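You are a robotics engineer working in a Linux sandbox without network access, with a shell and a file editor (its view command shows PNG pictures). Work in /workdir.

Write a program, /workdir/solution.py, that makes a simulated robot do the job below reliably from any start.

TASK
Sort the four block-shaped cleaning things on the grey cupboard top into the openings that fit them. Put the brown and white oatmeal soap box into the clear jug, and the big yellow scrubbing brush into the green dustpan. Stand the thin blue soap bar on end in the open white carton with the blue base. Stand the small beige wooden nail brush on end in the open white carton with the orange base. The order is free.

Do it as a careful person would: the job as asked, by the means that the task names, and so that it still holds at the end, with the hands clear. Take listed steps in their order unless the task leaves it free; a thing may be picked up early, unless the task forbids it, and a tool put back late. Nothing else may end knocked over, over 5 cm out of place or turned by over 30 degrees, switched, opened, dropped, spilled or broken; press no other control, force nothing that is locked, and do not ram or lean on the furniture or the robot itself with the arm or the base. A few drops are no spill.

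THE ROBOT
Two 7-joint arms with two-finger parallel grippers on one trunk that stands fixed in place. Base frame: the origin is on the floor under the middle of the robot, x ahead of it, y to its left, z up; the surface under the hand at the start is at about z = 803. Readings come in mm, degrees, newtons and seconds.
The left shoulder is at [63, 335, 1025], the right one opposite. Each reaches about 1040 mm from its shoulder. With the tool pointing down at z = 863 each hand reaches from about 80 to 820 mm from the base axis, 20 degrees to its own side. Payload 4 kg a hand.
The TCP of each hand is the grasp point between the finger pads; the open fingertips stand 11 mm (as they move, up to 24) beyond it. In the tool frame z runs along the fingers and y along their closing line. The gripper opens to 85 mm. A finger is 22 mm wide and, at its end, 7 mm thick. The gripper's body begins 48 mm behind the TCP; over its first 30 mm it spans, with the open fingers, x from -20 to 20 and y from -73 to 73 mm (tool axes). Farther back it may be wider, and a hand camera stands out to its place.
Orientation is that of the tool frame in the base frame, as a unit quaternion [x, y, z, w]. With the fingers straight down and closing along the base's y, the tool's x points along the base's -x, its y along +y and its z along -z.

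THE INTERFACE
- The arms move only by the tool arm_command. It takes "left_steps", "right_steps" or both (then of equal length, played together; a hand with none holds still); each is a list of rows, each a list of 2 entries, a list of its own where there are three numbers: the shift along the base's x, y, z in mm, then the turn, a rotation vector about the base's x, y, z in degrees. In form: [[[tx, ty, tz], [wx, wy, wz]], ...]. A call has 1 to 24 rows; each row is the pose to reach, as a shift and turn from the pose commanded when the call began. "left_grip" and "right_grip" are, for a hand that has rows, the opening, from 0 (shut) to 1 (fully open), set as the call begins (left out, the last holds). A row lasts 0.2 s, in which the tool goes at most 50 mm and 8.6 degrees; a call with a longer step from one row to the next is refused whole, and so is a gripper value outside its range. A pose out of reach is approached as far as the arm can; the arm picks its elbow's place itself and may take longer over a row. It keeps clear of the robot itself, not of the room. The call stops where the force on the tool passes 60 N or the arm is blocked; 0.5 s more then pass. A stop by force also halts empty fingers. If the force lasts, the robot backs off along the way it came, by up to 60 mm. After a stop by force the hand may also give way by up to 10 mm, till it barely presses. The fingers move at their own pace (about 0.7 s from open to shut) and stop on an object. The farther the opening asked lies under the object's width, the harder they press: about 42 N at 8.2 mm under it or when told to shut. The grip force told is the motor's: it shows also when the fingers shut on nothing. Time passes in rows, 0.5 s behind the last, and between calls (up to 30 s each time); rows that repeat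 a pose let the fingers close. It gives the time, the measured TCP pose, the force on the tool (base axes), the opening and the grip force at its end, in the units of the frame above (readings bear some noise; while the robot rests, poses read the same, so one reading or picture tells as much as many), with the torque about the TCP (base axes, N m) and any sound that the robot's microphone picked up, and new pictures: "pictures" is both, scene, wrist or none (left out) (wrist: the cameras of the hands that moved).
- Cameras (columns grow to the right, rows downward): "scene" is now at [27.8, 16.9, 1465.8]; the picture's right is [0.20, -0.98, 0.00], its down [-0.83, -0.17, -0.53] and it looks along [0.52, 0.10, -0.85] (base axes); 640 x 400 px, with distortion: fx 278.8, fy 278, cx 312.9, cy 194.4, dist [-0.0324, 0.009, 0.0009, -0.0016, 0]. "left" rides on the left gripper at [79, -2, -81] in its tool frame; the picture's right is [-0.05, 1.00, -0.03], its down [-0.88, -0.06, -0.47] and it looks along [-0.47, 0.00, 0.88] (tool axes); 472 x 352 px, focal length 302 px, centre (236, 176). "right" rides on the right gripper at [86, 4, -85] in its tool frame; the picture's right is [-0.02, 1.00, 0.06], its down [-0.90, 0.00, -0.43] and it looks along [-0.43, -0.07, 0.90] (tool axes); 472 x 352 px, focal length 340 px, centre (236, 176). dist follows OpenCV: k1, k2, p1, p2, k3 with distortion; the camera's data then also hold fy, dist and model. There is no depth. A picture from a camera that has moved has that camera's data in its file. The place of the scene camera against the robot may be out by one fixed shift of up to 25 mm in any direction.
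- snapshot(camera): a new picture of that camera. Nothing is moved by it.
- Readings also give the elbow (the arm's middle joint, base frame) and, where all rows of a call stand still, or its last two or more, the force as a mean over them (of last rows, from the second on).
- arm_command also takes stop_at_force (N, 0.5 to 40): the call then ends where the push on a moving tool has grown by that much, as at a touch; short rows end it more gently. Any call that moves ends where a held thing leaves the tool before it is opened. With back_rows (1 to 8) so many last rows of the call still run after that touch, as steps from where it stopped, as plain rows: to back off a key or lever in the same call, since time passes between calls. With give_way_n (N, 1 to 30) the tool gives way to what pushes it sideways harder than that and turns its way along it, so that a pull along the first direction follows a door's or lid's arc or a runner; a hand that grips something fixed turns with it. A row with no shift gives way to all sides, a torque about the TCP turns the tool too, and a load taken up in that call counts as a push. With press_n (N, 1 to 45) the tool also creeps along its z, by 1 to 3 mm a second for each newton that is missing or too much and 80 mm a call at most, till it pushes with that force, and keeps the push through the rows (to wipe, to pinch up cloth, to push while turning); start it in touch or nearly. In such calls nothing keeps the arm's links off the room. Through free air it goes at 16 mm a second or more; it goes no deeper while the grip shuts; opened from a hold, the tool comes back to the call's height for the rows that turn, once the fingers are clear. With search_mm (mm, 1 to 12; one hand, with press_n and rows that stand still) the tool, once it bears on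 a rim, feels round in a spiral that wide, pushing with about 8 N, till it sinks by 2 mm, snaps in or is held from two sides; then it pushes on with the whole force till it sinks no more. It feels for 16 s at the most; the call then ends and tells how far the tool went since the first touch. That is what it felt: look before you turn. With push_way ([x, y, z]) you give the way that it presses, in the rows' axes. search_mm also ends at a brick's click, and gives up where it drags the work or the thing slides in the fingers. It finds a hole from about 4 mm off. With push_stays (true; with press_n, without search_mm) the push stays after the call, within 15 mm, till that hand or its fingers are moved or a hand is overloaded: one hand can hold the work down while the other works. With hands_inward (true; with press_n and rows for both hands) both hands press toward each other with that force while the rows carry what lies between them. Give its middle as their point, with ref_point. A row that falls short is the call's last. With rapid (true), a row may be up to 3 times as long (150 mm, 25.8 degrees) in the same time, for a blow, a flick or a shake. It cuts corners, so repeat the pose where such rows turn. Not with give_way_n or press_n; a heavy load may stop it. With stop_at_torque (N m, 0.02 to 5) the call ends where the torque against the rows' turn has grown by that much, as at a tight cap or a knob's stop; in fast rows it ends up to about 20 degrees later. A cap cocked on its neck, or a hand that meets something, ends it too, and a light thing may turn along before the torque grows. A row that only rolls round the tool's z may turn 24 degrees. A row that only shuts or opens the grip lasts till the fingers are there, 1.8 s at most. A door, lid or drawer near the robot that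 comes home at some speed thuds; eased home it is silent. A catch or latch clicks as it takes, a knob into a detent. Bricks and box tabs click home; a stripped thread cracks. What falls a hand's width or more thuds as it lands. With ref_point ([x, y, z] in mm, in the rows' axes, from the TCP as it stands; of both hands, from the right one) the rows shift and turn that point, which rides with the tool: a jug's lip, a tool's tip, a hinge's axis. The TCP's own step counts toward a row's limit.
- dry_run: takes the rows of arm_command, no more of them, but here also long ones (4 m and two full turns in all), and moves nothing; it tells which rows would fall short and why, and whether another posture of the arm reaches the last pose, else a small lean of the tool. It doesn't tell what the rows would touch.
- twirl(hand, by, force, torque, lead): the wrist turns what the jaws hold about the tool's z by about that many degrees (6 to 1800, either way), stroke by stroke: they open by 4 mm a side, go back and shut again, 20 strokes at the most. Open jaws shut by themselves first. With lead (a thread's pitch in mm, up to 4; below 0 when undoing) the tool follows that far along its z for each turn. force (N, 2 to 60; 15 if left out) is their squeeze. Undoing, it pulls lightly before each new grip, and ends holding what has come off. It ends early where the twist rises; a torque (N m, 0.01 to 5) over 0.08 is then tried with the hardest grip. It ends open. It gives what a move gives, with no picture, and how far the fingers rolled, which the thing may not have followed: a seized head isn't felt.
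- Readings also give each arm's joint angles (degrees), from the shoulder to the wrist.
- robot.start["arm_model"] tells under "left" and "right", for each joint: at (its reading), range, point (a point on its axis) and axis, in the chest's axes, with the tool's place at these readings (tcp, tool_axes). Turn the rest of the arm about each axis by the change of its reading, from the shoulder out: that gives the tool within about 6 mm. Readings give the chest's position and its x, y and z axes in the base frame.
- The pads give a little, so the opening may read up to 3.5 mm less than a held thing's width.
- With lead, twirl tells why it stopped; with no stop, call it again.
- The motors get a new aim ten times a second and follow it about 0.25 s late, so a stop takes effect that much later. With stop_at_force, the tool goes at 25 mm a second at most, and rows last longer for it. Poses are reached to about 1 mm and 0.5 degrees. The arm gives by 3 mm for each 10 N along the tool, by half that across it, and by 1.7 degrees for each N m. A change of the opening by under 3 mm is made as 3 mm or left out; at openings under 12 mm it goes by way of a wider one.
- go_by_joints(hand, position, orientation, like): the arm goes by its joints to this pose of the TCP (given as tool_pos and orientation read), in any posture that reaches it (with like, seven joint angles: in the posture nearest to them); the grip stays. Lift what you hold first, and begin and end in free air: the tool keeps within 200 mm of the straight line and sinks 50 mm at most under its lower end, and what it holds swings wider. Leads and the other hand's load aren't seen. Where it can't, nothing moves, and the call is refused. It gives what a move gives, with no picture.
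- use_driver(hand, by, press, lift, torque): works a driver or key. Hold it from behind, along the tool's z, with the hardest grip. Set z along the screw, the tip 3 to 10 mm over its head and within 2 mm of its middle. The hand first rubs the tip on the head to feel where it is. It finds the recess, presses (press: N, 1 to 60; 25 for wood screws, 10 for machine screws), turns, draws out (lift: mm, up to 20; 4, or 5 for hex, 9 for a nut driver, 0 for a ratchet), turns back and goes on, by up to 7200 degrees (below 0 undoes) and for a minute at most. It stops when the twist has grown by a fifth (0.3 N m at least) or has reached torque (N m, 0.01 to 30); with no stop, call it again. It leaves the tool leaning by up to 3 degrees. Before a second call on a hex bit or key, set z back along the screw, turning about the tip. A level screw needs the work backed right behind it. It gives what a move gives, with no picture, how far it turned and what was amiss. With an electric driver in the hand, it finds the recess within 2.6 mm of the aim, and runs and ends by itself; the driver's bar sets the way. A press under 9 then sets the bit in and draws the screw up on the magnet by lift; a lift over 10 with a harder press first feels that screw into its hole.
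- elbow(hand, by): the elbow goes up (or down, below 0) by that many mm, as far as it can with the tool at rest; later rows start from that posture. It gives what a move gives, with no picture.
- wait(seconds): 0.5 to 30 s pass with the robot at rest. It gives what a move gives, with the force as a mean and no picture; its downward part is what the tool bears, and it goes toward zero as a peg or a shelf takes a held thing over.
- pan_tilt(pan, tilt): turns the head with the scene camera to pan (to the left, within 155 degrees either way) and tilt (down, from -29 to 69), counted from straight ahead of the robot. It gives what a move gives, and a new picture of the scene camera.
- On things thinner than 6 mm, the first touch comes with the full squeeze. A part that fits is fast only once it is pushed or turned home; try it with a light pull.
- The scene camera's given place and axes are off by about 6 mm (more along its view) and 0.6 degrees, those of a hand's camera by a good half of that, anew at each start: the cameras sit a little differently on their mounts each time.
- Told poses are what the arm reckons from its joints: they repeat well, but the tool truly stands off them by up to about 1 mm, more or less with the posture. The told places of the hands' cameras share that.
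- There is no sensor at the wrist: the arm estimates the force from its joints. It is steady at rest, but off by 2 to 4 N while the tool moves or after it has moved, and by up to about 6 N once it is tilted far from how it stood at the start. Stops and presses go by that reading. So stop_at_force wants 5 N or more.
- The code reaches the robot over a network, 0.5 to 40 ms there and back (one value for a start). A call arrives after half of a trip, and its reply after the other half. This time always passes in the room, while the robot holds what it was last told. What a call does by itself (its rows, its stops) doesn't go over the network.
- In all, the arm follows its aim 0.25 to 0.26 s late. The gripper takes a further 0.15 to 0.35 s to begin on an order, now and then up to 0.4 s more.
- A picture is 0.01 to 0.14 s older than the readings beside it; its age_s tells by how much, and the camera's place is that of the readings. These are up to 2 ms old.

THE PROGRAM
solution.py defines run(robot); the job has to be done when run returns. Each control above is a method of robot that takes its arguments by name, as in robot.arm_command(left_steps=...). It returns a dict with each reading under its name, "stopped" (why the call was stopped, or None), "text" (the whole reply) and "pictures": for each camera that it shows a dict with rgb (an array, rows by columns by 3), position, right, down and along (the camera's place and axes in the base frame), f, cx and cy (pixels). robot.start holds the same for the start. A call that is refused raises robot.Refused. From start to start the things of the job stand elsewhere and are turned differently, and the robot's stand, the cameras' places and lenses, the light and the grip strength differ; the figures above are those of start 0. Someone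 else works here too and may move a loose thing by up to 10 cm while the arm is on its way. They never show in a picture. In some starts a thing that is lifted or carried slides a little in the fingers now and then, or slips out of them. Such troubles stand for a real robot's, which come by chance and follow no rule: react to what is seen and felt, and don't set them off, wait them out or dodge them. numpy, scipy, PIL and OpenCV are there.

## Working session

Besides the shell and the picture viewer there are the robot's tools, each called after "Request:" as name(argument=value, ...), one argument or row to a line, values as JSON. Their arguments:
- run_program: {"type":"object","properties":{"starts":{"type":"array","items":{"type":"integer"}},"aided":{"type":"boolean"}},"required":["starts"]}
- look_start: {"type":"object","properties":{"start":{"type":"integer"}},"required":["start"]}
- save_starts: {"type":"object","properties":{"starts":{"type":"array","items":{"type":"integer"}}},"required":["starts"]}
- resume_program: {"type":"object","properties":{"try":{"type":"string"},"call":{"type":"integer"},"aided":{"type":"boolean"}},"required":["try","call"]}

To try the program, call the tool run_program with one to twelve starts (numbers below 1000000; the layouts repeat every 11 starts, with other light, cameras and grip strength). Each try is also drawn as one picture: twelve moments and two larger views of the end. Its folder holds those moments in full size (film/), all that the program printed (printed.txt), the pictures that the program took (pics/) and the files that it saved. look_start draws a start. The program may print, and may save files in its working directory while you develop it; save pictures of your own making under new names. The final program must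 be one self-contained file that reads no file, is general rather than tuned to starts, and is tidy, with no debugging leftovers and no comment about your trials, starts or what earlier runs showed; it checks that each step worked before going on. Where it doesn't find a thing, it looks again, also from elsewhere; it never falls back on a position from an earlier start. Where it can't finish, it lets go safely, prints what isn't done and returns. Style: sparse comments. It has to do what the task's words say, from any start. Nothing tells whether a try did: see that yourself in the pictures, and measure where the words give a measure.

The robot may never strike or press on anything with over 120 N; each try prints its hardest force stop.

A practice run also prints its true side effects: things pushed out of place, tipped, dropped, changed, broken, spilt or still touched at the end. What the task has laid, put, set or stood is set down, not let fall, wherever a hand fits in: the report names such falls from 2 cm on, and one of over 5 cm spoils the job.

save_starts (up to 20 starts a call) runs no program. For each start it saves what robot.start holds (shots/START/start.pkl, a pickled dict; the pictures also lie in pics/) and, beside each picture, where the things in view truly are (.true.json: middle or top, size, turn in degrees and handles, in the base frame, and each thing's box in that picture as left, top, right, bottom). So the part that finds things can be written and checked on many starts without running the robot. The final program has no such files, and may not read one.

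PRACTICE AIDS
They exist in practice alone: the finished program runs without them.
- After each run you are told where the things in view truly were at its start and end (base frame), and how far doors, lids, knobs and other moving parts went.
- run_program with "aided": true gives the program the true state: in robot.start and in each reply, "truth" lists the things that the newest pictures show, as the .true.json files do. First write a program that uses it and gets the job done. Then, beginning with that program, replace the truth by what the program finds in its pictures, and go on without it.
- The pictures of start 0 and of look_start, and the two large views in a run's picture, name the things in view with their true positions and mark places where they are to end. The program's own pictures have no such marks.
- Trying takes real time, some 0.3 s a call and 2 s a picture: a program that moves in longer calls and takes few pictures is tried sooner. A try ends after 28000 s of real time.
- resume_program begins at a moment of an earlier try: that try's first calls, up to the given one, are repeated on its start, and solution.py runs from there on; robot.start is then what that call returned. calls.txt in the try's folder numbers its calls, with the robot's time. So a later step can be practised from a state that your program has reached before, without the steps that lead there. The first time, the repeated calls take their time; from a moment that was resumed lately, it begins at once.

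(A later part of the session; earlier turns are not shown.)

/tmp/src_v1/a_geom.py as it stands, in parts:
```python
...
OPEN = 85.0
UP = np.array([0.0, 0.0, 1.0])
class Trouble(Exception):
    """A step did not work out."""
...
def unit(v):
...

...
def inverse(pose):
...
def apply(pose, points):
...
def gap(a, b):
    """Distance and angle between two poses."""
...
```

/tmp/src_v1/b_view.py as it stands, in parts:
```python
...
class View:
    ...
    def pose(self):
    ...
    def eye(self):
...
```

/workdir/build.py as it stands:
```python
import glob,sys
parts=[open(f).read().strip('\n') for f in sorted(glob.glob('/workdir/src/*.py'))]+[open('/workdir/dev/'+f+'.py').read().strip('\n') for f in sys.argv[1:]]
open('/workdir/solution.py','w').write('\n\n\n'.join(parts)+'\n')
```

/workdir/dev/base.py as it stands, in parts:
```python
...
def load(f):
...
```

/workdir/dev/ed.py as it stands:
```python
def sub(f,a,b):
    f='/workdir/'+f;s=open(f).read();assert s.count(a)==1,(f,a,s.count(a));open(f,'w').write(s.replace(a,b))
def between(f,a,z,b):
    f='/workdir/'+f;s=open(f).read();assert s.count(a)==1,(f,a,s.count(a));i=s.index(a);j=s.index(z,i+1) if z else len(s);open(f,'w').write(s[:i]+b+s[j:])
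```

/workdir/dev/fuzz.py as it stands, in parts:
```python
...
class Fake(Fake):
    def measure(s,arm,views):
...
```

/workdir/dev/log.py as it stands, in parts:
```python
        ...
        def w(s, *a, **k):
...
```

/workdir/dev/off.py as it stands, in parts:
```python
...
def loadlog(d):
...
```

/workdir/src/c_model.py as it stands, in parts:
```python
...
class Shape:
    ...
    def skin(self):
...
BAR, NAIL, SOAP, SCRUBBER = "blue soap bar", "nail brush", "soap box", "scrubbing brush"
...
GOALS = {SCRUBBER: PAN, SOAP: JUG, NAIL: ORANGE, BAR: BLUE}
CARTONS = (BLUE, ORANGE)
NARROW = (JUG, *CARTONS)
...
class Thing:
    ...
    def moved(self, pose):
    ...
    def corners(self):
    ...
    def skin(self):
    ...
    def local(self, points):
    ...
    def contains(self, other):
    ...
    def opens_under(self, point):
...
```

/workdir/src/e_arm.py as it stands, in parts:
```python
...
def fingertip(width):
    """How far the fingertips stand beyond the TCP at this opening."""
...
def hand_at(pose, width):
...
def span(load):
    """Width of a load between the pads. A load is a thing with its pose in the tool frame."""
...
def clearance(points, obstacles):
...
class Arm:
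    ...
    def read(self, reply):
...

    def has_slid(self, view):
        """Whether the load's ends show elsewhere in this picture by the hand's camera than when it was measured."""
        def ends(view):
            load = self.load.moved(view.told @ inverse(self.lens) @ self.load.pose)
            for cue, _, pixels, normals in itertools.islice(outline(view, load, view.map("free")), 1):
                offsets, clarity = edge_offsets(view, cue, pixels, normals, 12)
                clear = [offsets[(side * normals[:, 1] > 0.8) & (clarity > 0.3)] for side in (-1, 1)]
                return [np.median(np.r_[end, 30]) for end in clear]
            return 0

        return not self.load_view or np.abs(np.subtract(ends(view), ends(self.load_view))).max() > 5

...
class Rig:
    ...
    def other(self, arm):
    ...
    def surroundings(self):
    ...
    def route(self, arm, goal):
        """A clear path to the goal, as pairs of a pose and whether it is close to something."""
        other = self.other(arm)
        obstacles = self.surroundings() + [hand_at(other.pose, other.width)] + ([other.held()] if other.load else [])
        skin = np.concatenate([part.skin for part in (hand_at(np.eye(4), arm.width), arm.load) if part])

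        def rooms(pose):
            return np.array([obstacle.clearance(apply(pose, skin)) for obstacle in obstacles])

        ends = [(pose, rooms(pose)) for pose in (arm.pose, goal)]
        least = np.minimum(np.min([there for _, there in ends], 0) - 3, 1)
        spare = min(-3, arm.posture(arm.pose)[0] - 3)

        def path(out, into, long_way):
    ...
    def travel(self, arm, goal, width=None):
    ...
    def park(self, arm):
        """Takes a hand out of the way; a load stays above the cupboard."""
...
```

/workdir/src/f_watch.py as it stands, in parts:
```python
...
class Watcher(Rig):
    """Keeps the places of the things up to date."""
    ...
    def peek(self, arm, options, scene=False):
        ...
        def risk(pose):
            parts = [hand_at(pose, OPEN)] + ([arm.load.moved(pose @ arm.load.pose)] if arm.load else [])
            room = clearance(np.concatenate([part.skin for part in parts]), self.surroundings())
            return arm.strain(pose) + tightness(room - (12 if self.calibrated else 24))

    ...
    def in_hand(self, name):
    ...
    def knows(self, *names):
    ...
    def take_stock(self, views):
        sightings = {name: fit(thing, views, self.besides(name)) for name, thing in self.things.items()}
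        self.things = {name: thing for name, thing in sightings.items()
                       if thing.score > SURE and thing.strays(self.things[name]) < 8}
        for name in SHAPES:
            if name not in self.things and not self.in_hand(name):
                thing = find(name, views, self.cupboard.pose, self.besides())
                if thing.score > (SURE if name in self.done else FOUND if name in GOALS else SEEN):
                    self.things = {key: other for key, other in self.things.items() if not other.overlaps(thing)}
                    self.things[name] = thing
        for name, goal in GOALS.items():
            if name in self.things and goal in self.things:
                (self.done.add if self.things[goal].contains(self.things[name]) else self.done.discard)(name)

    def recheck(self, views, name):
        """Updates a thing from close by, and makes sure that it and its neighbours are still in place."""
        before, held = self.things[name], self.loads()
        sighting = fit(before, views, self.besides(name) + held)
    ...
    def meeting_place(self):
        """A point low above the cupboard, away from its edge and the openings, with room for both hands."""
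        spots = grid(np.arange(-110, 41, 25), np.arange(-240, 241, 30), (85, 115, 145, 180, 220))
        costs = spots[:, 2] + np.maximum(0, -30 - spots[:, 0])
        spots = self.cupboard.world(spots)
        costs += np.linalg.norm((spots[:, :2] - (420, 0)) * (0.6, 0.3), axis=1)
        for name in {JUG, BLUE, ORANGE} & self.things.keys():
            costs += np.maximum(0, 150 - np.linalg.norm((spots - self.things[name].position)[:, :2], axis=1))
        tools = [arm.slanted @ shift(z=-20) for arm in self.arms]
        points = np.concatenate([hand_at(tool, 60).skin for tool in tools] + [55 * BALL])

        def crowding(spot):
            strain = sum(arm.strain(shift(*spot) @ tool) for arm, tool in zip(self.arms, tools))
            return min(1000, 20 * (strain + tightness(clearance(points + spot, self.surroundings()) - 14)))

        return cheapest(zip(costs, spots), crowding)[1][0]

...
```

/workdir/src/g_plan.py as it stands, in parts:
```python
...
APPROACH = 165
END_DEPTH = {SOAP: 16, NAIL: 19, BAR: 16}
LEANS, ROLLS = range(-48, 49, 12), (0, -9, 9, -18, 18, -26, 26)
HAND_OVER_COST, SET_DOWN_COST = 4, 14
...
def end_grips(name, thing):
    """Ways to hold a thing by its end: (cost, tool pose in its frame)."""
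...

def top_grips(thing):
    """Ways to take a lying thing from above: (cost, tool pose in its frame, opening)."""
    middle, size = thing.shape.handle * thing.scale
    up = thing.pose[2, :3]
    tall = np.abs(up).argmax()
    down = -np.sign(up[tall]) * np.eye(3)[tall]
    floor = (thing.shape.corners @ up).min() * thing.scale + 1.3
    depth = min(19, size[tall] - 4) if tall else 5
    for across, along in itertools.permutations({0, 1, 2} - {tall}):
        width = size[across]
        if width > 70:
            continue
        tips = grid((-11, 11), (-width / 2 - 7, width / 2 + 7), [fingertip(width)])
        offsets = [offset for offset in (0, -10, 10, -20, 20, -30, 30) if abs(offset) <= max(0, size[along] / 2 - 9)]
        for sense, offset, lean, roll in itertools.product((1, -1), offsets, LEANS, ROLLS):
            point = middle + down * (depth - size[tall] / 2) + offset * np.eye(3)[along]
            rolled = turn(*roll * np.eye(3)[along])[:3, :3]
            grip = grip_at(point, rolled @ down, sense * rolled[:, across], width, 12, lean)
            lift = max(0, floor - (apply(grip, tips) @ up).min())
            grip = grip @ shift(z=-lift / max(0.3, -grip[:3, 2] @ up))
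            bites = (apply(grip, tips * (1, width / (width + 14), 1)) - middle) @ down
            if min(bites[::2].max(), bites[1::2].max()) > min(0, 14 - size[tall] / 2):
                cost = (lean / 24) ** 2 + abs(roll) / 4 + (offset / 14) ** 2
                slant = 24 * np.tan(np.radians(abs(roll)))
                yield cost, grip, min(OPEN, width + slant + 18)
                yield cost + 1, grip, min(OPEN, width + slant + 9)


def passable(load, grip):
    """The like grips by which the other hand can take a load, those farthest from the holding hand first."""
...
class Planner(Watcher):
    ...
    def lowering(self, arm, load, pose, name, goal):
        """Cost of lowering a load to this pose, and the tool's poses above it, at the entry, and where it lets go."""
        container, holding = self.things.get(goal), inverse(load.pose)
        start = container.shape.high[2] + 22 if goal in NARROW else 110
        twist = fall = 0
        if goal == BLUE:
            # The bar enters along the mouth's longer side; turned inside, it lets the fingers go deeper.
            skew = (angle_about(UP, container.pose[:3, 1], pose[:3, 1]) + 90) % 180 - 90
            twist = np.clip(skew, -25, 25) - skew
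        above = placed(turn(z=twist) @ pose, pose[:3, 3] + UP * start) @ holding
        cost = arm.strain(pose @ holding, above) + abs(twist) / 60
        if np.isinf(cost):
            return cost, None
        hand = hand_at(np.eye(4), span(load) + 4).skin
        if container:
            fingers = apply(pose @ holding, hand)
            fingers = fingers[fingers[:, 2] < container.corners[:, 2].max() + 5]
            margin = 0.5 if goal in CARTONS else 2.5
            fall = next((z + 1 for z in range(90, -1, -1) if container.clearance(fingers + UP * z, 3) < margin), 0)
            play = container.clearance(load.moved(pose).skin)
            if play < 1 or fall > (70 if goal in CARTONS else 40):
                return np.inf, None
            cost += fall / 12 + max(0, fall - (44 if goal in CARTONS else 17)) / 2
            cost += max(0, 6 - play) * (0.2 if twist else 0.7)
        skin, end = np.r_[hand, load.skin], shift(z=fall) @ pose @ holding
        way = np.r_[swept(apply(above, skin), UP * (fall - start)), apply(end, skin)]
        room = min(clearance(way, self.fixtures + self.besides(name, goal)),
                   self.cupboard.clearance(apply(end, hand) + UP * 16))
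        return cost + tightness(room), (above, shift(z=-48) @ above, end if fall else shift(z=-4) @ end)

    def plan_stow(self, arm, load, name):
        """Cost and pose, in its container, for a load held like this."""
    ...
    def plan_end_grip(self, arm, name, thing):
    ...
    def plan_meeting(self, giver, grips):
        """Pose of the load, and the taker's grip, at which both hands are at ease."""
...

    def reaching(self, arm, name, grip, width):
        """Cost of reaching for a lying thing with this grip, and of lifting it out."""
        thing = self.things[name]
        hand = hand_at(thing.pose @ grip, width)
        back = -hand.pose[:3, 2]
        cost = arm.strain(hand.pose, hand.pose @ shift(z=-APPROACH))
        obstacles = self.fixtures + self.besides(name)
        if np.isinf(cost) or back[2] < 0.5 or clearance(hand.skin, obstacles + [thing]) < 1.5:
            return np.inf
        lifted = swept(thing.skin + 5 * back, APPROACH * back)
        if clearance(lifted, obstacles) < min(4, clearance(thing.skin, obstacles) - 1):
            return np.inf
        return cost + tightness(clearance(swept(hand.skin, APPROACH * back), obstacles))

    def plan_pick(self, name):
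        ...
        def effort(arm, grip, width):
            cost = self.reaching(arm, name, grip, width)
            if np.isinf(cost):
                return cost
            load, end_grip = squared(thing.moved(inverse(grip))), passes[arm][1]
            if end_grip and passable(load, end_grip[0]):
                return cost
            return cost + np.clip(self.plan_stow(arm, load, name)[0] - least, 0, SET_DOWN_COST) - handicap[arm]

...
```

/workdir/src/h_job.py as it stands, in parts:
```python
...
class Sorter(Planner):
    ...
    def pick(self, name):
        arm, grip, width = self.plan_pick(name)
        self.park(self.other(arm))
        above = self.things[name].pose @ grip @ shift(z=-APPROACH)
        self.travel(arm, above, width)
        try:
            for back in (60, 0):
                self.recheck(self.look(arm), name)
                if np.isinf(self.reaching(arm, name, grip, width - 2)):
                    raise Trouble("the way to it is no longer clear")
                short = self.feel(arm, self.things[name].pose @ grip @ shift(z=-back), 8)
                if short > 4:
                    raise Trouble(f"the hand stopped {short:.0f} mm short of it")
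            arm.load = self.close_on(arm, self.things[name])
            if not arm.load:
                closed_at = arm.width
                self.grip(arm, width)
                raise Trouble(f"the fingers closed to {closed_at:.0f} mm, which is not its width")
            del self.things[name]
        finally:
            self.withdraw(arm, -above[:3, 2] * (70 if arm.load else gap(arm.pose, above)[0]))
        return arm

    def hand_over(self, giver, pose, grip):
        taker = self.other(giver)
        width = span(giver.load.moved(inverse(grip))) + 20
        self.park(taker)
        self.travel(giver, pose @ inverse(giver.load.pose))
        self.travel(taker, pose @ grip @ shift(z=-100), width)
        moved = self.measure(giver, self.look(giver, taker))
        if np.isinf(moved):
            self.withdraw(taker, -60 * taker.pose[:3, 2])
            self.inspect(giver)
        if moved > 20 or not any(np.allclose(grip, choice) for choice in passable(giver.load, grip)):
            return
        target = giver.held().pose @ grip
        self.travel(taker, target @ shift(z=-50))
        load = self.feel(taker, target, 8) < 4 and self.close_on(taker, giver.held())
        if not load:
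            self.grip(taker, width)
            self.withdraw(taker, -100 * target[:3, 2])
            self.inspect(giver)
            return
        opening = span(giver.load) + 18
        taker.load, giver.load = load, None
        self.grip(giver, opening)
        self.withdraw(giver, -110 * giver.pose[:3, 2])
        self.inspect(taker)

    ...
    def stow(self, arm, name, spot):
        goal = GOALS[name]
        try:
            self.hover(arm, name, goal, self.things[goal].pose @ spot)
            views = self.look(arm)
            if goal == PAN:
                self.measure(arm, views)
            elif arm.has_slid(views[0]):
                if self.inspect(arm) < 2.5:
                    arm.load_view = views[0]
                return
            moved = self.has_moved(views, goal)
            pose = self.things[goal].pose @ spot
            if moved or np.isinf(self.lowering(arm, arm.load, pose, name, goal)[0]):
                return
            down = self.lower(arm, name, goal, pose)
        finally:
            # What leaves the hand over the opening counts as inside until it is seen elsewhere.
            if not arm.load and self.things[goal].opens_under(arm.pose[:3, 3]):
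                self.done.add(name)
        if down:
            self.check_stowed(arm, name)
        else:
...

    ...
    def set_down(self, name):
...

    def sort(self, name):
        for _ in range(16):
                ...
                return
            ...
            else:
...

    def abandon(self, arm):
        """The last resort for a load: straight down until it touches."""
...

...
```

```bash
cd /workdir && export OMP_NUM_THREADS=1 OPENBLAS_NUM_THREADS=1; sed -n '/def loadlog/,/^def [a-z]*(/p' dev/off.py; cat > t31.py <<'E'
exec(open('/workdir/dev/off.py').read())
import re
class A:
    def held(s):return s.load.moved(s.pose@s.load.pose)
for d in sys.argv[1:]:
    V,top=loadlog(d);S=pickle.load(open(d+'/shots.pkl','rb'))
    for i in range(2,len(V)-1):
        v=V[i]
        if v.camera=='scene' or V[i+1].camera!='scene' or S[i]['t']!=S[i+1]['t'] or S[i-1]['t']==S[i]['t']:continue
        for n,th in v.held.items():
            if n==SCRUBBER or abs(th.pose[2,0])<.99 or th.corners[:,2].min()<top[2,3]+130:continue
            t=[x for w in V[i:i+2] for x in w.truth or [] if x['name']==n]
            if not t:continue
            a=A();a.pose=S[i]['arms'][v.camera][0];a.load=th.moved(inverse(a.pose)@th.pose)
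            side=unit(np.cross(a.pose[:3,1],UP));c=np.array(t[0]['centre'])
            e0=th.position-c;m=Watcher.measure(Watcher,a,V[i:i+2]);h=a.held();e1=h.position-c
            print(n[:4],d[5:],i,f"before {e0@side:5.1f} {e0[2]:5.1f} tilt {t[0]['tilt']} | after {e1@side:5.1f} {e1[2]:5.1f} rot {np.degrees(np.arcsin(h.pose[:3,0]@side)):5.1f} moved {m:.1f}", 'true', t[0].get('foot_top_z'))
E
(python t31.py runs/016_* runs/015_start4 > /tmp/a1 & python t31.py runs/017_* runs/018_start{36,41,43} > /tmp/a2; wait); cat /tmp/a1 /tmp/a2 | sort | awk '{printf "%s %s %s b %s %s a %s %s rot %s mv %s h %d\n",$1,substr($2,3,1) substr($2,10),$3,$5,$6,$11,$12,$14,$16,substr($19,1,length($19)-1)-substr($18,2,length($18)-2)}' | paste - - | column -t | sed 's/  */ /g'
```

```text
def loadlog(d):
    S=pickle.load(open(d+'/shots.pkl','rb'));ms,top=pickle.load(open(d+'/state.pkl','rb'))
    M={c:Mount() for c in ms}
    for c in ms:M[c].__dict__.update(ms[c])
    V=[]
    for p in S:
        v=View(p['cam'],p,M[p['cam']],p.get('parts',[]));v.truth=p['truth'];v.tag=p['tag'];v.arms=p.get('arms')
        v.things={n:Thing(SHAPES[n],*x) for n,x in p.get('things',{}).items()};v.held={n:Thing(SHAPES[n],*x) for n,x in p.get('held',{}).items()};V.append(v)
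    return V,topbash: column: command not found
```

```bash
cd /workdir && cat /tmp/a1 /tmp/a2 | sort | awk '{printf "%s %s b %s %s a %s %s rot %s mv %s\n",substr($1,1,1),substr($2,10),$5,$6,$11,$12,$14,$16}' | paste - - - | head -60
```

```text
b 4 b 0.3 0.2 a -0.5 0.9 rot -2.0 mv 2.1	b 12 b 0.2 -0.1 a -11.5 10.7 rot -15.9 mv 25.5	b 13 b 0.5 2.4 a 2.0 -0.7 rot 0.7 mv 3.9
b 14 b -0.0 -1.2 a -5.3 7.9 rot -8.5 mv 15.3	b 15 b -0.6 -1.1 a 0.3 -1.2 rot -0.8 mv 1.3	b 17 b 1.6 -0.2 a -11.3 8.7 rot -19.3 mv 27.3
b 18 b -0.0 0.1 a -0.2 -1.3 rot -1.8 mv 2.3	b 19 b 0.3 0.7 a -3.1 1.9 rot 27.1 mv 19.6	b 20 b -0.0 -0.8 a 2.2 -1.6 rot 4.9 mv 5.2
b 21 b -1.1 0.0 a -3.2 -0.9 rot -35.2 mv 23.4	b 22 b -1.5 0.1 a -10.0 10.8 rot -14.3 mv 21.9	b 15 b 0.3 -0.1 a -0.3 0.4 rot -2.3 mv 2.2
b 16 b 3.0 2.3 a -3.1 8.1 rot -6.8 mv 12.5	b 18 b 0.2 0.6 a -0.2 -0.2 rot -1.5 mv 1.6	b 23 b -0.7 0.9 a -10.7 11.3 rot 14.3 mv 22.9
b 25 b -0.5 4.5 a 0.9 -1.8 rot -0.0 mv 6.6	b 25 b -0.2 5.9 a 0.9 -1.5 rot 0.3 mv 7.7	b 25 b -1.0 6.7 a -1.9 2.3 rot -4.8 mv 7.1
b 25 b -0.4 0.6 a -1.7 1.6 rot -1.5 mv 3.5	b 28 b -1.1 -0.3 a -13.6 9.3 rot -20.3 mv 28.0	b 28 b 0.4 0.0 a -13.0 10.2 rot -20.5 mv 29.2
b 28 b -1.0 4.2 a -13.7 10.4 rot -21.8 mv 27.5	b 28 b -0.5 6.4 a -13.7 13.1 rot -20.6 mv 27.5	b 28 b 0.1 0.6 a 2.0 -2.6 rot 0.9 mv 4.3
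b 30 b -1.8 -1.1 a -16.2 17.2 rot 4.7 mv 26.2	b 31 b 0.3 -1.2 a -1.3 4.7 rot -30.2 mv 23.8	b 32 b 0.2 0.2 a -9.8 10.2 rot -13.9 mv 22.4
b 33 b -1.5 0.2 a -0.3 -0.2 rot -3.6 mv 3.5	b 36 b -0.9 2.1 a -1.6 0.5 rot -4.8 mv 4.7	b 36 b -0.7 4.2 a -1.4 0.6 rot -1.1 mv 4.3
b 36 b -1.3 -0.3 a -1.4 0.3 rot -3.0 mv 2.3	b 41 b 1.0 0.7 a -17.2 19.4 rot 4.1 mv 28.8	b 43 b -1.2 0.5 a -10.5 11.2 rot -13.5 mv 22.1
n 4 b -0.5 0.4 a -3.1 1.5 rot -1.7 mv 4.4	n 12 b -0.8 1.3 a -1.7 -1.3 rot -2.6 mv 4.5	n 13 b 2.5 3.6 a 0.2 2.5 rot 1.7 mv 4.1
n 13 b 3.1 -0.6 a 0.2 1.7 rot 1.3 mv 4.9	n 14 b 0.7 0.3 a 0.3 -0.9 rot 1.2 mv 2.0	n 15 b -0.4 0.8 a 1.4 -1.2 rot 2.8 mv 6.2
n 16 b -5.7 1.6 a 5.3 4.7 rot 16.7 mv 25.6	n 16 b 1.7 2.5 a -0.2 3.2 rot 2.7 mv 4.6	n 17 b -0.7 -0.0 a -2.0 1.0 rot -0.8 mv 2.3
n 18 b -0.2 0.9 a -1.1 1.1 rot -1.7 mv 2.3	n 18 b -0.3 3.2 a -0.2 1.6 rot -3.4 mv 3.5	n 18 b -1.1 3.4 a -0.6 0.7 rot -1.9 mv 3.9
n 18 b -2.8 2.3 a -0.4 0.0 rot 4.9 mv 7.2	n 19 b -2.3 3.2 a 2.6 -1.6 rot 0.8 mv 7.4	n 19 b -0.4 0.9 a 1.5 -1.9 rot -0.5 mv 3.7
n 20 b 0.3 -1.7 a -1.2 -0.1 rot -1.4 mv 3.4	n 21 b 0.1 5.9 a -1.9 1.8 rot 1.1 mv 5.3	n 21 b -1.4 0.5 a -2.3 1.3 rot 0.3 mv 1.3
n 22 b 0.1 -1.6 a 1.4 -3.7 rot -1.0 mv 3.2	n 13 b -1.8 1.7 a 0.7 -0.2 rot -0.6 mv 3.6	n 15 b -0.1 0.5 a -2.9 3.7 rot 1.4 mv 5.1
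n 16 b -5.7 2.1 a -3.0 -0.9 rot 7.3 mv 9.6	n 18 b -0.4 0.9 a -1.7 0.0 rot 2.2 mv 3.5	n 23 b -2.5 2.8 a 0.4 -1.2 rot 2.2 mv 7.6
n 23 b -3.4 2.5 a -0.2 0.2 rot -6.9 mv 9.4	n 23 b -3.8 5.6 a 0.3 -0.2 rot -6.8 mv 11.7	n 23 b -3.9 5.1 a -1.2 -0.1 rot -7.8 mv 11.4
n 23 b -0.1 1.6 a -0.4 0.1 rot -1.8 mv 2.7	n 25 b 0.5 0.4 a 1.0 0.2 rot -0.6 mv 1.0	n 28 b -0.8 -0.4 a 1.4 -5.1 rot 2.4 mv 6.7
n 30 b -0.1 0.2 a 2.7 -3.4 rot 3.0 mv 6.6	n 31 b 0.6 -0.3 a 1.1 -0.4 rot -0.9 mv 1.2	n 32 b -0.2 0.1 a -2.8 1.8 rot -1.4 mv 4.1
n 33 b -1.5 0.8 a 0.9 -1.7 rot -0.9 mv 4.0	n 36 b -0.8 0.2 a 0.2 -1.2 rot -0.2 mv 1.9	n 36 b -5.6 4.6 a -0.4 -1.1 rot 7.7 mv 13.5
n 36 b -4.1 1.0 a -1.5 -0.3 rot 4.0 mv 6.4	n 36 b -4.3 4.3 a -0.3 -0.4 rot -8.1 mv 12.3	n 41 b -2.6 6.8 a 2.3 -2.2 rot 0.5 mv 10.5
n 43 b 0.3 -1.8 a -2.7 0.9 rot -0.7 mv 4.8	n 43 b 1.3 3.2 a 0.6 -0.1 rot -0.7 mv 3.8	s 4 b -0.2 2.9 a 2.0 -1.3 rot -1.3 mv 5.8
s 12 b 0.4 -0.3 a 0.3 -2.6 rot -0.6 mv 3.0	s 13 b -7.0 4.8 a 2.0 1.2 rot 6.8 mv 16.5	s 13 b -6.7 1.9 a 2.0 0.1 rot 6.1 mv 14.7
s 13 b -2.6 -0.5 a 2.2 -0.0 rot 0.8 mv 5.7	s 13 b -3.3 -0.1 a 1.6 0.3 rot 0.7 mv 5.6	s 14 b -0.3 -1.0 a 1.4 -2.5 rot 0.4 mv 2.5
s 15 b 0.7 3.3 a 0.8 -0.9 rot -1.6 mv 5.1	s 15 b 0.3 -1.1 a 0.7 -1.3 rot -0.9 mv 1.1	s 16 b -5.0 6.3 a 13.9 -11.2 rot -10.2 mv 35.7
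s 16 b -1.1 1.5 a 11.4 -11.6 rot 0.8 mv 18.7	s 17 b 0.1 0.1 a 0.3 0.2 rot -0.2 mv 1.0	s 18 b -2.3 5.1 a 0.4 -1.8 rot -3.4 mv 10.4
s 18 b 0.8 -0.7 a 1.0 -1.8 rot -1.2 mv 2.2	s 19 b -0.6 0.6 a 1.5 -1.2 rot -2.3 mv 4.7	s 20 b 0.5 -1.8 a 0.8 -2.1 rot -0.6 mv 1.1
s 21 b -0.8 1.7 a 2.1 -1.4 rot -3.5 mv 7.6	s 22 b -2.7 2.1 a 2.1 -1.8 rot 5.8 mv 11.8	s 13 b -4.3 5.4 a 2.7 0.1 rot -4.5 mv 13.1
s 13 b -4.3 2.9 a 2.1 -0.5 rot -3.8 mv 10.9	s 15 b 1.0 -1.1 a 1.9 -2.8 rot -0.7 mv 2.7	s 16 b -7.2 5.9 a 4.6 -5.1 rot -2.3 mv 18.3
s 16 b -4.4 1.1 a 4.3 -5.7 rot -1.1 mv 13.0	s 16 b 4.0 4.0 a 3.0 -0.3 rot 2.7 mv 6.8	s 18 b -2.7 1.5 a 9.2 -5.4 rot -1.7 mv 15.5
s 23 b 0.7 0.6 a 2.6 -0.1 rot 2.0 mv 3.9	s 25 b -0.9 -0.8 a 1.5 -1.9 rot 1.2 mv 3.9	s 28 b 0.6 0.1 a 1.7 -0.6 rot -0.3 mv 1.4
s 30 b 0.9 0.4 a 3.4 -3.6 rot 0.2 mv 5.0	s 31 b -0.2 -1.1 a 1.8 -2.2 rot -0.1 mv 2.8	s 32 b 0.7 -0.8 a 1.4 -1.6 rot -0.4 mv 1.8
s 33 b 4.7 -0.0 a 1.9 -0.2 rot 1.5 mv 4.6	s 36 b -2.8 7.4 a 1.8 -1.7 rot -4.4 mv 14.1	s 36 b 0.2 -0.4 a 1.3 -2.1 rot 1.1 mv 3.1
s 41 b -2.4 0.6 a 1.6 -1.8 rot -0.7 mv 5.7	s 43 b 0.1 -0.2 a 1.2 -1.7 rot -1.1 mv 3.0	
```

```bash
cd /workdir && cat > /tmp/e.py <<'E'
exec(open('/workdir/dev/ed.py').read())
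A,W,P,J='src/e_arm.py','src/f_watch.py','src/g_plan.py','src/h_job.py'
sub(A,'''    def has_slid(self, view):''','''    def skin(self, pose, width):
        """Points on the hand and its load, were it at this pose."""
        return apply(pose, np.concatenate([part.skin for part in (hand_at(np.eye(4), width), self.load) if part]))

    def has_slid(self, view):''')
sub(A,'''        skin = np.concatenate([part.skin for part in (hand_at(np.eye(4), arm.width), arm.load) if part])
''','''        skin = arm.skin(np.eye(4), arm.width)
''')
sub(W,'''            parts = [hand_at(pose, OPEN)] + ([arm.load.moved(pose @ arm.load.pose)] if arm.load else [])
            room = clearance(np.concatenate([part.skin for part in parts]), self.surroundings())
''','''            room = clearance(arm.skin(pose, OPEN), self.surroundings())
''')
sub(W,'''            if name in self.things and goal in self.things:
                (self.done.add if self.things[goal].contains(self.things[name]) else self.done.discard)(name)
''','''            if name in self.things and goal in self.things:
                if not self.things[goal].contains(self.things[name]):
                    self.done.discard(name)
                elif goal in NARROW:
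                    self.done.add(name)
''')
sub(W,'''        costs = spots[:, 2] + np.maximum(0, -30 - spots[:, 0])
''','''        costs = spots[:, 2] + np.maximum(0, -spots[:, 0]) ** 2 / 50
''')
sub(P,'END_DEPTH = {SOAP: 16, NAIL: 19, BAR: 16}','END_DEPTH = {SOAP: 19, NAIL: 25, BAR: 19}')
sub(P,'(44 if goal in CARTONS else 17)','(48 if goal in CARTONS else 17)')
sub(P,'''def top_grips(thing):''','''def bite(load):
    """How far the fingertips reach past the load's nearer end."""
    return (load.shape.handle[1, 0] / 2 - abs(load.local((0, 0, fingertip(span(load))))[0])) * load.scale


def top_grips(thing):''')
sub(P,'''    def reaching(self, arm, name, grip, width):''','''    def plan_hand_over(self, arm, name, cost):
        """A meeting of the hands, if that beats going on at this cost or if the load has nearly slid out."""
        passed_cost, grip = self.plan_end_grip(self.other(arm), name, arm.load)
        if passed_cost + HAND_OVER_COST < cost or name in END_DEPTH and bite(arm.load) < END_DEPTH[name] - 11:
            return self.plan_meeting(arm, passable(arm.load, *(grip or end_grips(name, arm.load)[0][1:])))
        return None

    def reaching(self, arm, name, grip, width):''')
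sub(P,'clearance(hand.skin, obstacles + [thing]) < 1.5','clearance(hand.skin, obstacles) < 1.5')
sub(P,'''            cost = self.reaching(arm, name, grip, width)
            if np.isinf(cost):
                return cost
''','''            cost = self.reaching(arm, name, grip, width)
            if np.isinf(cost) or thing.clearance(hand_at(thing.pose @ grip, width).skin) < 1.5:
                return np.inf
''')
sub(J,'''                    raise Trouble("the way to it is no longer clear")
''','''                    return
''')
sub(J,'''gap(arm.pose, above)[0]))
        return arm
''','''gap(arm.pose, above)[0]))
''')
sub(J,'''        self.park(taker)
        self.travel(giver, pose @ inverse(giver.load.pose))
''','''        offer = pose @ inverse(giver.load.pose)
        if hand_at(taker.pose, taker.width).clearance(giver.skin(offer, giver.width)) < 35:
            self.park(taker)
        self.travel(giver, offer)
''')
sub(J,'''            if not arm.load and self.things[goal].opens_under(arm.pose[:3, 3]):
                self.done.add(name)
        if down:
''','''            if goal in NARROW and not arm.load and self.things[goal].opens_under(arm.pose[:3, 3]):
                self.done.add(name)
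        if down:
            self.done.add(name)
''')
sub(J,'over the opening counts','over a narrow opening counts')
between(J,'''    def sort(self, name):''','''    def abandon(''','''    def pass_on(self, arm, name):
        cost, spot = self.plan_stow(arm, arm.load, name)
        meeting = self.plan_hand_over(arm, name, cost)
        if meeting:
            self.hand_over(arm, *meeting)
        elif spot:
            self.stow(arm, name, *spot)
        else:
            self.set_down(name)

    def sort(self, name):
        for _ in range(20):
            if name in self.done or not self.knows(name, GOALS[name]):
                return
            if self.in_hand(name):
                self.pass_on(self.in_hand(name), name)
            else:
                self.pick(name)
        raise Trouble("it keeps needing a new grip")

''')
E
python /tmp/e.py && python build.py log && ./fk | cut -c1-200; cat /tmp/f1 /tmp/f2 | grep -o -E "^[0-9]+ |M\[[^]]*\]" | tr '\n' ' ' | sed -E 's/ ([0-9]+)  M/\n\1 M/g'
```

```text
0 OK 26s cpu 241s scru:l >l f-4; soap:r rl-9 c0.2 M115 >l ln-10 c1.2 f14; nail:l ln12 c0.2 M150 >r c3.9 f47; blue:l c0.1 M115 >r c4.3 f46 tw12;
1 OK 19s cpu 225s scru:l >l f-4; soap:r ln-12 M180 >l c1.2 f15; nail:l ln12 M180 close2 >r ln-30 c9.5 f46; close1 blue:r M180 >l c4.3 f46 tw13;
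2 OK 26s cpu 240s scru:l >l f-4; soap:l M115 >r ln-20 c2.5 f18; nail:r ln-12 c0.1 M85 >l ln10 c4.0 f48; blue:l ln-24 M120 >r c4.3 f46 tw13;
3 OK 18s cpu 238s scru:l >l f-4; soap:r M115 >l ln-10 c1.2 f14; nail:l ln12 M115 >r ln-30 c5.0 f46; blue:r M115 >l ln10 c5.3 f48 tw20;
4 OK 21s cpu 230s scru:l >l f-4; soap:r ln12 rl9 c0.5 M145 >l c1.2 f15; nail:l M145 >r c3.9 f47; blue:r ln-12 M145 >l c4.3 f46 tw12;
5 OK 19s cpu 235s scru:l >l f-4; soap:l M145 >r ln-10 c1.2 f14; nail:l M145 >r ln-20 c6.6 f46; blue:r ln-12 c0.1 M145 >l ln-10 c4.9 f48 tw20;
6 OK 23s cpu 233s scru:l >l f-4; soap:l M115 >r ln-10 c1.2 f14; nail:r M115 >l c3.9 f47; blue:l c0.6 M115 >r ln-10 c9.7 f56;
7 OK 19s cpu 253s scru:l >l f-4; soap:l M150 >r ln-10 c1.2 f14; nail:l M150 >r ln-30 c5.0 f46; blue:l M150 >r c4.3 f46 tw13;
8 OK 25s cpu 238s scru:l >l f-4; soap:r M145 >l c1.2 f15; nail:r ln-11 rl18 c4.2 M145 close2 >l c3.9 f47; blue:l M145 >r ln-30 c10.9 f58;
9 OK 17s cpu 255s scru:l >l f-4; soap:l M115 close1 >r ln-20 c4.3 f18; nail:l ln12 M115 >r ln-20 c7.0 f49; blue:l ln12 M115 >r ln-20 c10.3 f57;
10 OK 22s cpu 243s scru:l >l f-4; soap:l M115 >r ln-20 c2.5 f18; nail:r ln-12 M150 >l c3.9 f47; blue:l ln24 c1.4 M150 >r c4.3 f46 tw13;
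0  M[-10 -90 115] M[-10 -90 150] M[-10 -90 115]
1 M[ -10 -240 180] M[ -10 -240 180] M[ -10 -240 180]
2 M[ -10 -180 115] M[ 15 -240  85] M[ 15 -240 120]
3 M[-35 -60 115] M[-35 -60 115] M[-35 -60 115]
4 M[-35 150 145] M[-35 150 145] M[-35 150 145]
5 M[-35 -90 145] M[-35 -90 145] M[-35 -90 145]
6 M[-35 30 115] M[-35 30 115] M[-35 30 115]
7 M[ -10 -120 150] M[ -10 -120 150] M[ -10 -120 150]
8 M[-35 150 145] M[-35 150 145] M[-35 150 145]
9 M[-10 90 115] M[-10 90 115] M[-10 90 115]
10 M[-35 -90 115] M[-35 -90 150] M[-35 -90 150] 
```

```bash
cd /workdir && cat > /tmp/e.py <<'E'
exec(open('/workdir/dev/ed.py').read())
sub('src/f_watch.py','np.maximum(0, -spots[:, 0]) ** 2 / 50','np.maximum(0, -30 - spots[:, 0])')
E
python /tmp/e.py && python build.py log && export OMP_NUM_THREADS=1 OPENBLAS_NUM_THREADS=1; (python dev/fuzz.py "range(200,225)" > /tmp/z1 2>&1 & python dev/fuzz.py "range(225,250)" > /tmp/z2 2>&1; wait); cat /tmp/z1 /tmp/z2 | cut -c1-250
```

```text
ok 25
ok 25
```

Request:
run_program(
  starts=[41,43,36,16,45,46,47,48,49,50],
  aided=true,
)

```text
start 41: the program ran to its end; ended at 472 s after 274 calls; force stops 0; side effects: none; picture: runs/019_start41/film.png
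truly, at the start (base frame, mm): blue soap bar middle [408.0, -201.0, 801.0], turned -151.0 degrees; light bulb box middle [638.0, -149.0, 855.0], turned 55.0 degrees; nail brush middle [673.0, -56.0, 813.0], turned 123.0 degrees; light bulb box middle [509.0, -21.0, 855.0], turned -66.0 degrees; soap box middle [381.0, -28.0, 813.0], turned -31.0 degrees; measuring jug middle [573.0, 137.0, 869.0], turned 26.0 degrees; scrubbing brush middle [383.0, 236.0, 838.0], turned 179.0 degrees; dustpan middle [492.0, 417.0, 828.0], turned -168.0 degrees
truly, at the end (base frame, mm): light bulb box middle [638.0, -148.0, 855.0], turned 54.0 degrees; nail brush middle [511.0, -19.0, 847.0], turned -85.0 degrees; light bulb box middle [509.0, -21.0, 855.0], turned -66.0 degrees; soap box middle [562.0, 131.0, 846.0], turned 25.0 degrees; measuring jug middle [573.0, 137.0, 869.0], turned 26.0 degrees; scrubbing brush middle [453.0, 410.0, 842.0], turned -79.0 degrees; dustpan middle [492.0, 417.0, 828.0], turned -169.0 degrees
truly, parts that move: right cupboard door turns from 0 (shut) to 108 (open) degrees: 0 at the start, 0 to 0 on the way, 0 at the end
The scrubbing brush is in the dustpan.
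The soap box is in the jug.
The nail brush is in the orange carton.
The blue soap bar is in the blue carton.

start 43: the program ran to its end; ended at 1530 s after 734 calls; force stops 0; side effects: scrub brush was dropped, not set down; scrubbing brush was let fall 9 cm into its place; picture: runs/019_start43/film.png
truly, at the start (base frame, mm): blue soap bar middle [498.0, -265.0, 798.0], turned 4.0 degrees; light bulb box middle [506.0, -174.0, 852.0], turned 80.0 degrees; nail brush middle [500.0, -80.0, 810.0], turned 152.0 degrees; light bulb box middle [378.0, -169.0, 852.0], turned -88.0 degrees; soap box middle [456.0, 52.0, 810.0], turned 11.0 degrees; measuring jug middle [650.0, 59.0, 866.0], turned 74.0 degrees; scrubbing brush middle [423.0, 132.0, 835.0], turned -172.0 degrees; dustpan middle [562.0, 279.0, 825.0], turned 166.0 degrees
truly, at the end (base frame, mm): light bulb box middle [505.0, -176.0, 852.0], turned 81.0 degrees; nail brush middle [381.0, -166.0, 843.0], turned -88.0 degrees; light bulb box middle [378.0, -173.0, 852.0], turned -88.0 degrees; soap box middle [653.0, 47.0, 843.0], turned 38.0 degrees; measuring jug middle [648.0, 61.0, 866.0], turned 72.0 degrees; scrubbing brush middle [453.0, 264.0, 823.0], turned -142.0 degrees; dustpan middle [561.0, 278.0, 825.0], turned 166.0 degrees
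truly, parts that move: right cupboard door turns from 0 (shut) to 108 (open) degrees: 0 at the start, 0 to 0 on the way, 0 at the end
scrubbing brush: the left hand has lost what it held
NOT DONE: the scrubbing brush is not in the dustpan.
The soap box is in the jug.
The nail brush is in the orange carton.
The blue soap bar is in the blue carton.

start 36: the program ran to its end; ended at 614 s after 366 calls; force stops 0; side effects: none; picture: runs/019_start36/film.png
truly, at the start (base frame, mm): blue soap bar middle [530.0, -299.0, 810.0], turned -111.0 degrees; light bulb box middle [576.0, -148.0, 865.0], turned 63.0 degrees; nail brush middle [439.0, -214.0, 823.0], turned -87.0 degrees; light bulb box middle [615.0, -64.0, 865.0], turned -37.0 degrees; soap box middle [356.0, 18.0, 823.0], turned 162.0 degrees; measuring jug middle [582.0, 93.0, 878.0], turned 109.0 degrees; scrubbing brush middle [381.0, 174.0, 848.0], turned -172.0 degrees; dustpan middle [516.0, 344.0, 838.0], turned -176.0 degrees
truly, at the end (base frame, mm): light bulb box middle [577.0, -147.0, 865.0], turned 64.0 degrees; nail brush middle [612.0, -72.0, 856.0], turned -127.0 degrees; light bulb box middle [615.0, -64.0, 865.0], turned -37.0 degrees; soap box middle [589.0, 81.0, 856.0], turned 94.0 degrees; measuring jug middle [582.0, 93.0, 878.0], turned 109.0 degrees; scrubbing brush middle [476.0, 342.0, 852.0], turned -87.0 degrees; dustpan middle [516.0, 344.0, 838.0], turned -176.0 degrees
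truly, parts that move: right cupboard door turns from 0 (shut) to 108 (open) degrees: 0 at the start, 0 to 0 on the way, 0 at the end; left cupboard door turns from 0 (shut) to 108 (open) degrees: 0 at the start, 0 to 0 on the way, 0 at the end
soap box: the right hand has lost what it held
soap box: the soap box does not show where it was
The scrubbing brush is in the dustpan.
The soap box is in the jug.
The nail brush is in the orange carton.
The blue soap bar is in the blue carton.

start 16: the program ran to its end; ended at 820 s after 457 calls; force stops 0; side effects: none; picture: runs/019_start16/film.png
truly, at the start (base frame, mm): blue soap bar middle [413.0, -257.0, 805.0], turned -128.0 degrees; light bulb box middle [486.0, -173.0, 860.0], turned -158.0 degrees; nail brush middle [350.0, 14.0, 818.0], turned 70.0 degrees; light bulb box middle [621.0, -215.0, 860.0], turned 6.0 degrees; soap box middle [451.0, -9.0, 818.0], turned 37.0 degrees; measuring jug middle [577.0, 64.0, 873.0], turned 90.0 degrees; scrubbing brush middle [354.0, 108.0, 843.0], turned -169.0 degrees; dustpan middle [476.0, 289.0, 832.0], turned -176.0 degrees
truly, at the end (base frame, mm): light bulb box middle [485.0, -173.0, 860.0], turned -157.0 degrees; nail brush middle [621.0, -215.0, 851.0], turned -100.0 degrees; light bulb box middle [620.0, -218.0, 860.0], turned 6.0 degrees; soap box middle [561.0, -18.0, 851.0], turned 45.0 degrees; measuring jug middle [553.0, -3.0, 873.0], turned 89.0 degrees; scrubbing brush middle [436.0, 287.0, 846.0], turned -86.0 degrees; dustpan middle [476.0, 289.0, 832.0], turned -176.0 degrees
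truly, parts that move: right cupboard door turns from 0 (shut) to 108 (open) degrees: 0 at the start, 0 to 0 on the way, 0 at the end
soap box: the right hand has lost what it held
soap box: the jug does not show where it was
The scrubbing brush is in the dustpan.
The soap box is in the jug.
The nail brush is in the orange carton.
The blue soap bar is in the blue carton.

start 45: the program ran to its end; ended at 548 s after 314 calls; force stops 0; side effects: none; picture: runs/019_start45/film.png
truly, at the start (base frame, mm): blue soap bar middle [334.0, -57.0, 796.0], turned 30.0 degrees; light bulb box middle [339.0, -191.0, 850.0], turned -89.0 degrees; nail brush middle [528.0, -186.0, 808.0], turned 123.0 degrees; light bulb box middle [642.0, -205.0, 850.0], turned 13.0 degrees; soap box middle [506.0, -71.0, 808.0], turned 94.0 degrees; measuring jug middle [510.0, 51.0, 864.0], turned -171.0 degrees; scrubbing brush middle [358.0, 63.0, 833.0], turned 116.0 degrees; dustpan middle [505.0, 312.0, 823.0], turned 176.0 degrees
truly, at the end (base frame, mm): light bulb box middle [338.0, -190.0, 850.0], turned -90.0 degrees; nail brush middle [644.0, -204.0, 842.0], turned 84.0 degrees; light bulb box middle [642.0, -205.0, 850.0], turned 13.0 degrees; soap box middle [528.0, 52.0, 841.0], turned -158.0 degrees; measuring jug middle [510.0, 51.0, 864.0], turned -171.0 degrees; scrubbing brush middle [465.0, 315.0, 837.0], turned -94.0 degrees; dustpan middle [505.0, 312.0, 823.0], turned 176.0 degrees
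truly, parts that move: right cupboard door turns from 0 (shut) to 108 (open) degrees: 0 at the start, 0 to 0 on the way, 0 at the end
The scrubbing brush is in the dustpan.
The soap box is in the jug.
The nail brush is in the orange carton.
The blue soap bar is in the blue carton.

start 46: the program ran to its end; ended at 689 s after 391 calls; force stops 0; side effects: none; picture: runs/019_start46/film.png
truly, at the start (base frame, mm): blue soap bar middle [613.0, -241.0, 808.0], turned -19.0 degrees; light bulb box middle [379.0, -30.0, 863.0], turned 97.0 degrees; nail brush middle [427.0, -271.0, 821.0], turned -50.0 degrees; light bulb box middle [337.0, -268.0, 863.0], turned 2.0 degrees; soap box middle [399.0, -150.0, 821.0], turned -77.0 degrees; measuring jug middle [570.0, -11.0, 876.0], turned 154.0 degrees; scrubbing brush middle [366.0, 141.0, 846.0], turned 175.0 degrees; dustpan middle [520.0, 278.0, 835.0], turned 168.0 degrees
truly, at the end (base frame, mm): light bulb box middle [379.0, -31.0, 863.0], turned 96.0 degrees; nail brush middle [330.0, -268.0, 854.0], turned 2.0 degrees; light bulb box middle [337.0, -268.0, 863.0], turned 2.0 degrees; soap box middle [591.0, -20.0, 854.0], turned 120.0 degrees; measuring jug middle [570.0, -12.0, 876.0], turned 154.0 degrees; scrubbing brush middle [481.0, 288.0, 849.0], turned -102.0 degrees; dustpan middle [520.0, 278.0, 835.0], turned 168.0 degrees
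truly, parts that move: left cupboard door turns from 0 (shut) to 108 (open) degrees: 0 at the start, 0 to 0 on the way, 0 at the end; right cupboard door turns from 0 (shut) to 108 (open) degrees: 0 at the start, 0 to 0 on the way, 0 at the end
scrubbing brush: the left hand has lost what it held
blue soap bar: the right hand has lost what it held
The scrubbing brush is in the dustpan.
The soap box is in the jug.
The nail brush is in the orange carton.
The blue soap bar is in the blue carton.

start 47: the program ran to its end; ended at 471 s after 280 calls; force stops 0; side effects: none; picture: runs/019_start47/film.png
truly, at the start (base frame, mm): blue soap bar middle [530.0, -299.0, 810.0], turned -111.0 degrees; light bulb box middle [576.0, -148.0, 865.0], turned 63.0 degrees; nail brush middle [439.0, -214.0, 823.0], turned -87.0 degrees; light bulb box middle [615.0, -64.0, 865.0], turned -37.0 degrees; soap box middle [356.0, 18.0, 823.0], turned 162.0 degrees; measuring jug middle [582.0, 93.0, 878.0], turned 109.0 degrees; scrubbing brush middle [381.0, 174.0, 848.0], turned -172.0 degrees; dustpan middle [516.0, 344.0, 838.0], turned -176.0 degrees
truly, at the end (base frame, mm): light bulb box middle [578.0, -146.0, 865.0], turned 67.0 degrees; nail brush middle [621.0, -63.0, 856.0], turned -127.0 degrees; light bulb box middle [612.0, -67.0, 865.0], turned -37.0 degrees; soap box middle [594.0, 85.0, 856.0], turned 74.0 degrees; measuring jug middle [582.0, 93.0, 878.0], turned 109.0 degrees; scrubbing brush middle [477.0, 342.0, 852.0], turned -87.0 degrees; dustpan middle [516.0, 344.0, 838.0], turned -176.0 degrees
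truly, parts that move: right cupboard door turns from 0 (shut) to 108 (open) degrees: 0 at the start, 0 to 0 on the way, 0 at the end; left cupboard door turns from 0 (shut) to 108 (open) degrees: 0 at the start, 0 to 0 on the way, 0 at the end
The scrubbing brush is in the dustpan.
The soap box is in the jug.
The nail brush is in the orange carton.
The blue soap bar is in the blue carton.

start 48: the program ran to its end; ended at 496 s after 307 calls; force stops 0; side effects: none; picture: runs/019_start48/film.png
truly, at the start (base frame, mm): blue soap bar middle [630.0, -335.0, 810.0], turned 34.0 degrees; light bulb box middle [497.0, -122.0, 864.0], turned -33.0 degrees; nail brush middle [353.0, -30.0, 822.0], turned -90.0 degrees; light bulb box middle [366.0, -267.0, 864.0], turned -89.0 degrees; soap box middle [458.0, -8.0, 822.0], turned 93.0 degrees; measuring jug middle [580.0, 50.0, 878.0], turned 82.0 degrees; scrubbing brush middle [394.0, 127.0, 847.0], turned -169.0 degrees; dustpan middle [536.0, 288.0, 837.0], turned -180.0 degrees
truly, at the end (base frame, mm): light bulb box middle [498.0, -122.0, 864.0], turned -34.0 degrees; nail brush middle [368.0, -271.0, 856.0], turned -90.0 degrees; light bulb box middle [366.0, -268.0, 864.0], turned -89.0 degrees; soap box middle [581.0, 36.0, 855.0], turned -109.0 degrees; measuring jug middle [580.0, 50.0, 878.0], turned 82.0 degrees; scrubbing brush middle [495.0, 289.0, 851.0], turned -90.0 degrees; dustpan middle [536.0, 289.0, 837.0], turned -180.0 degrees
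truly, parts that move: left cupboard door turns from 0 (shut) to 108 (open) degrees: 0 at the start, 0 to 0 on the way, 0 at the end; right cupboard door turns from 0 (shut) to 108 (open) degrees: 0 at the start, 0 to 0 on the way, 0 at the end
soap box: the soap box does not show where it was
The scrubbing brush is in the dustpan.
The soap box is in the jug.
The nail brush is in the orange carton.
The blue soap bar is in the blue carton.

start 49: the program ran to its end; ended at 1533 s after 811 calls; force stops 0; side effects: none; picture: runs/019_start49/film.png
truly, at the start (base frame, mm): blue soap bar middle [413.0, -257.0, 805.0], turned -128.0 degrees; light bulb box middle [486.0, -173.0, 860.0], turned -158.0 degrees; nail brush middle [350.0, 14.0, 818.0], turned 70.0 degrees; light bulb box middle [621.0, -215.0, 860.0], turned 6.0 degrees; soap box middle [451.0, -9.0, 818.0], turned 37.0 degrees; measuring jug middle [577.0, 64.0, 873.0], turned 90.0 degrees; scrubbing brush middle [354.0, 108.0, 843.0], turned -169.0 degrees; dustpan middle [476.0, 289.0, 832.0], turned -176.0 degrees
truly, at the end (base frame, mm): blue soap bar middle [558.0, -202.0, 805.0], turned 4.0 degrees; light bulb box middle [481.0, -172.0, 860.0], turned -166.0 degrees; light bulb box middle [623.0, -211.0, 860.0], turned 6.0 degrees; soap box middle [581.0, 52.0, 851.0], turned 68.0 degrees; measuring jug middle [577.0, 66.0, 873.0], turned 89.0 degrees; scrubbing brush middle [435.0, 287.0, 846.0], turned -86.0 degrees; dustpan middle [476.0, 289.0, 832.0], turned -176.0 degrees
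truly, parts that move: right cupboard door turns from 0 (shut) to 108 (open) degrees: 0 at the start, 0 to 0 on the way, 0 at the end
nail brush: the nail brush does not show where it was
blue soap bar: the left hand has lost what it held
blue soap bar: there is no room for the fingers around it
blue soap bar: there is no room for the fingers around it
blue soap bar: there is no room for the fingers around it
blue soap bar: there is no room for the fingers around it
blue soap bar: there is no room for the fingers around it
blue soap bar: there is no room for the fingers around it
blue soap bar: there is no room for the fingers around it
blue soap bar: there is no room for the fingers around it
blue soap bar: there is no room for the fingers around it
blue soap bar: there is no room for the fingers around it
blue soap bar: there is no room for the fingers around it
blue soap bar: there is no room for the fingers around it
The scrubbing brush is in the dustpan.
The soap box is in the jug.
The nail brush is in the orange carton.
NOT DONE: the blue soap bar is not in the blue carton.

start 50: the program ran to its end; ended at 548 s after 315 calls; force stops 0; side effects: none; picture: runs/019_start50/film.png
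truly, at the start (base frame, mm): blue soap bar middle [541.0, -139.0, 803.0], turned -61.0 degrees; light bulb box middle [660.0, -155.0, 857.0], turned 57.0 degrees; nail brush middle [399.0, -242.0, 815.0], turned -112.0 degrees; light bulb box middle [398.0, -68.0, 857.0], turned -5.0 degrees; soap box middle [450.0, 60.0, 815.0], turned 66.0 degrees; measuring jug middle [607.0, -3.0, 871.0], turned 7.0 degrees; scrubbing brush middle [402.0, 155.0, 840.0], turned -170.0 degrees; dustpan middle [518.0, 311.0, 830.0], turned 176.0 degrees
truly, at the end (base frame, mm): light bulb box middle [662.0, -156.0, 857.0], turned 56.0 degrees; nail brush middle [409.0, -67.0, 848.0], turned 175.0 degrees; light bulb box middle [403.0, -68.0, 857.0], turned -5.0 degrees; soap box middle [593.0, -7.0, 848.0], turned -9.0 degrees; measuring jug middle [607.0, -3.0, 871.0], turned 7.0 degrees; scrubbing brush middle [476.0, 314.0, 844.0], turned -94.0 degrees; dustpan middle [518.0, 311.0, 830.0], turned 176.0 degrees
truly, parts that move: right cupboard door turns from 0 (shut) to 108 (open) degrees: 0 at the start, 0 to 0 on the way, 0 at the end
The scrubbing brush is in the dustpan.
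The soap box is in the jug.
The nail brush is in the orange carton.
The blue soap bar is in the blue carton.
```

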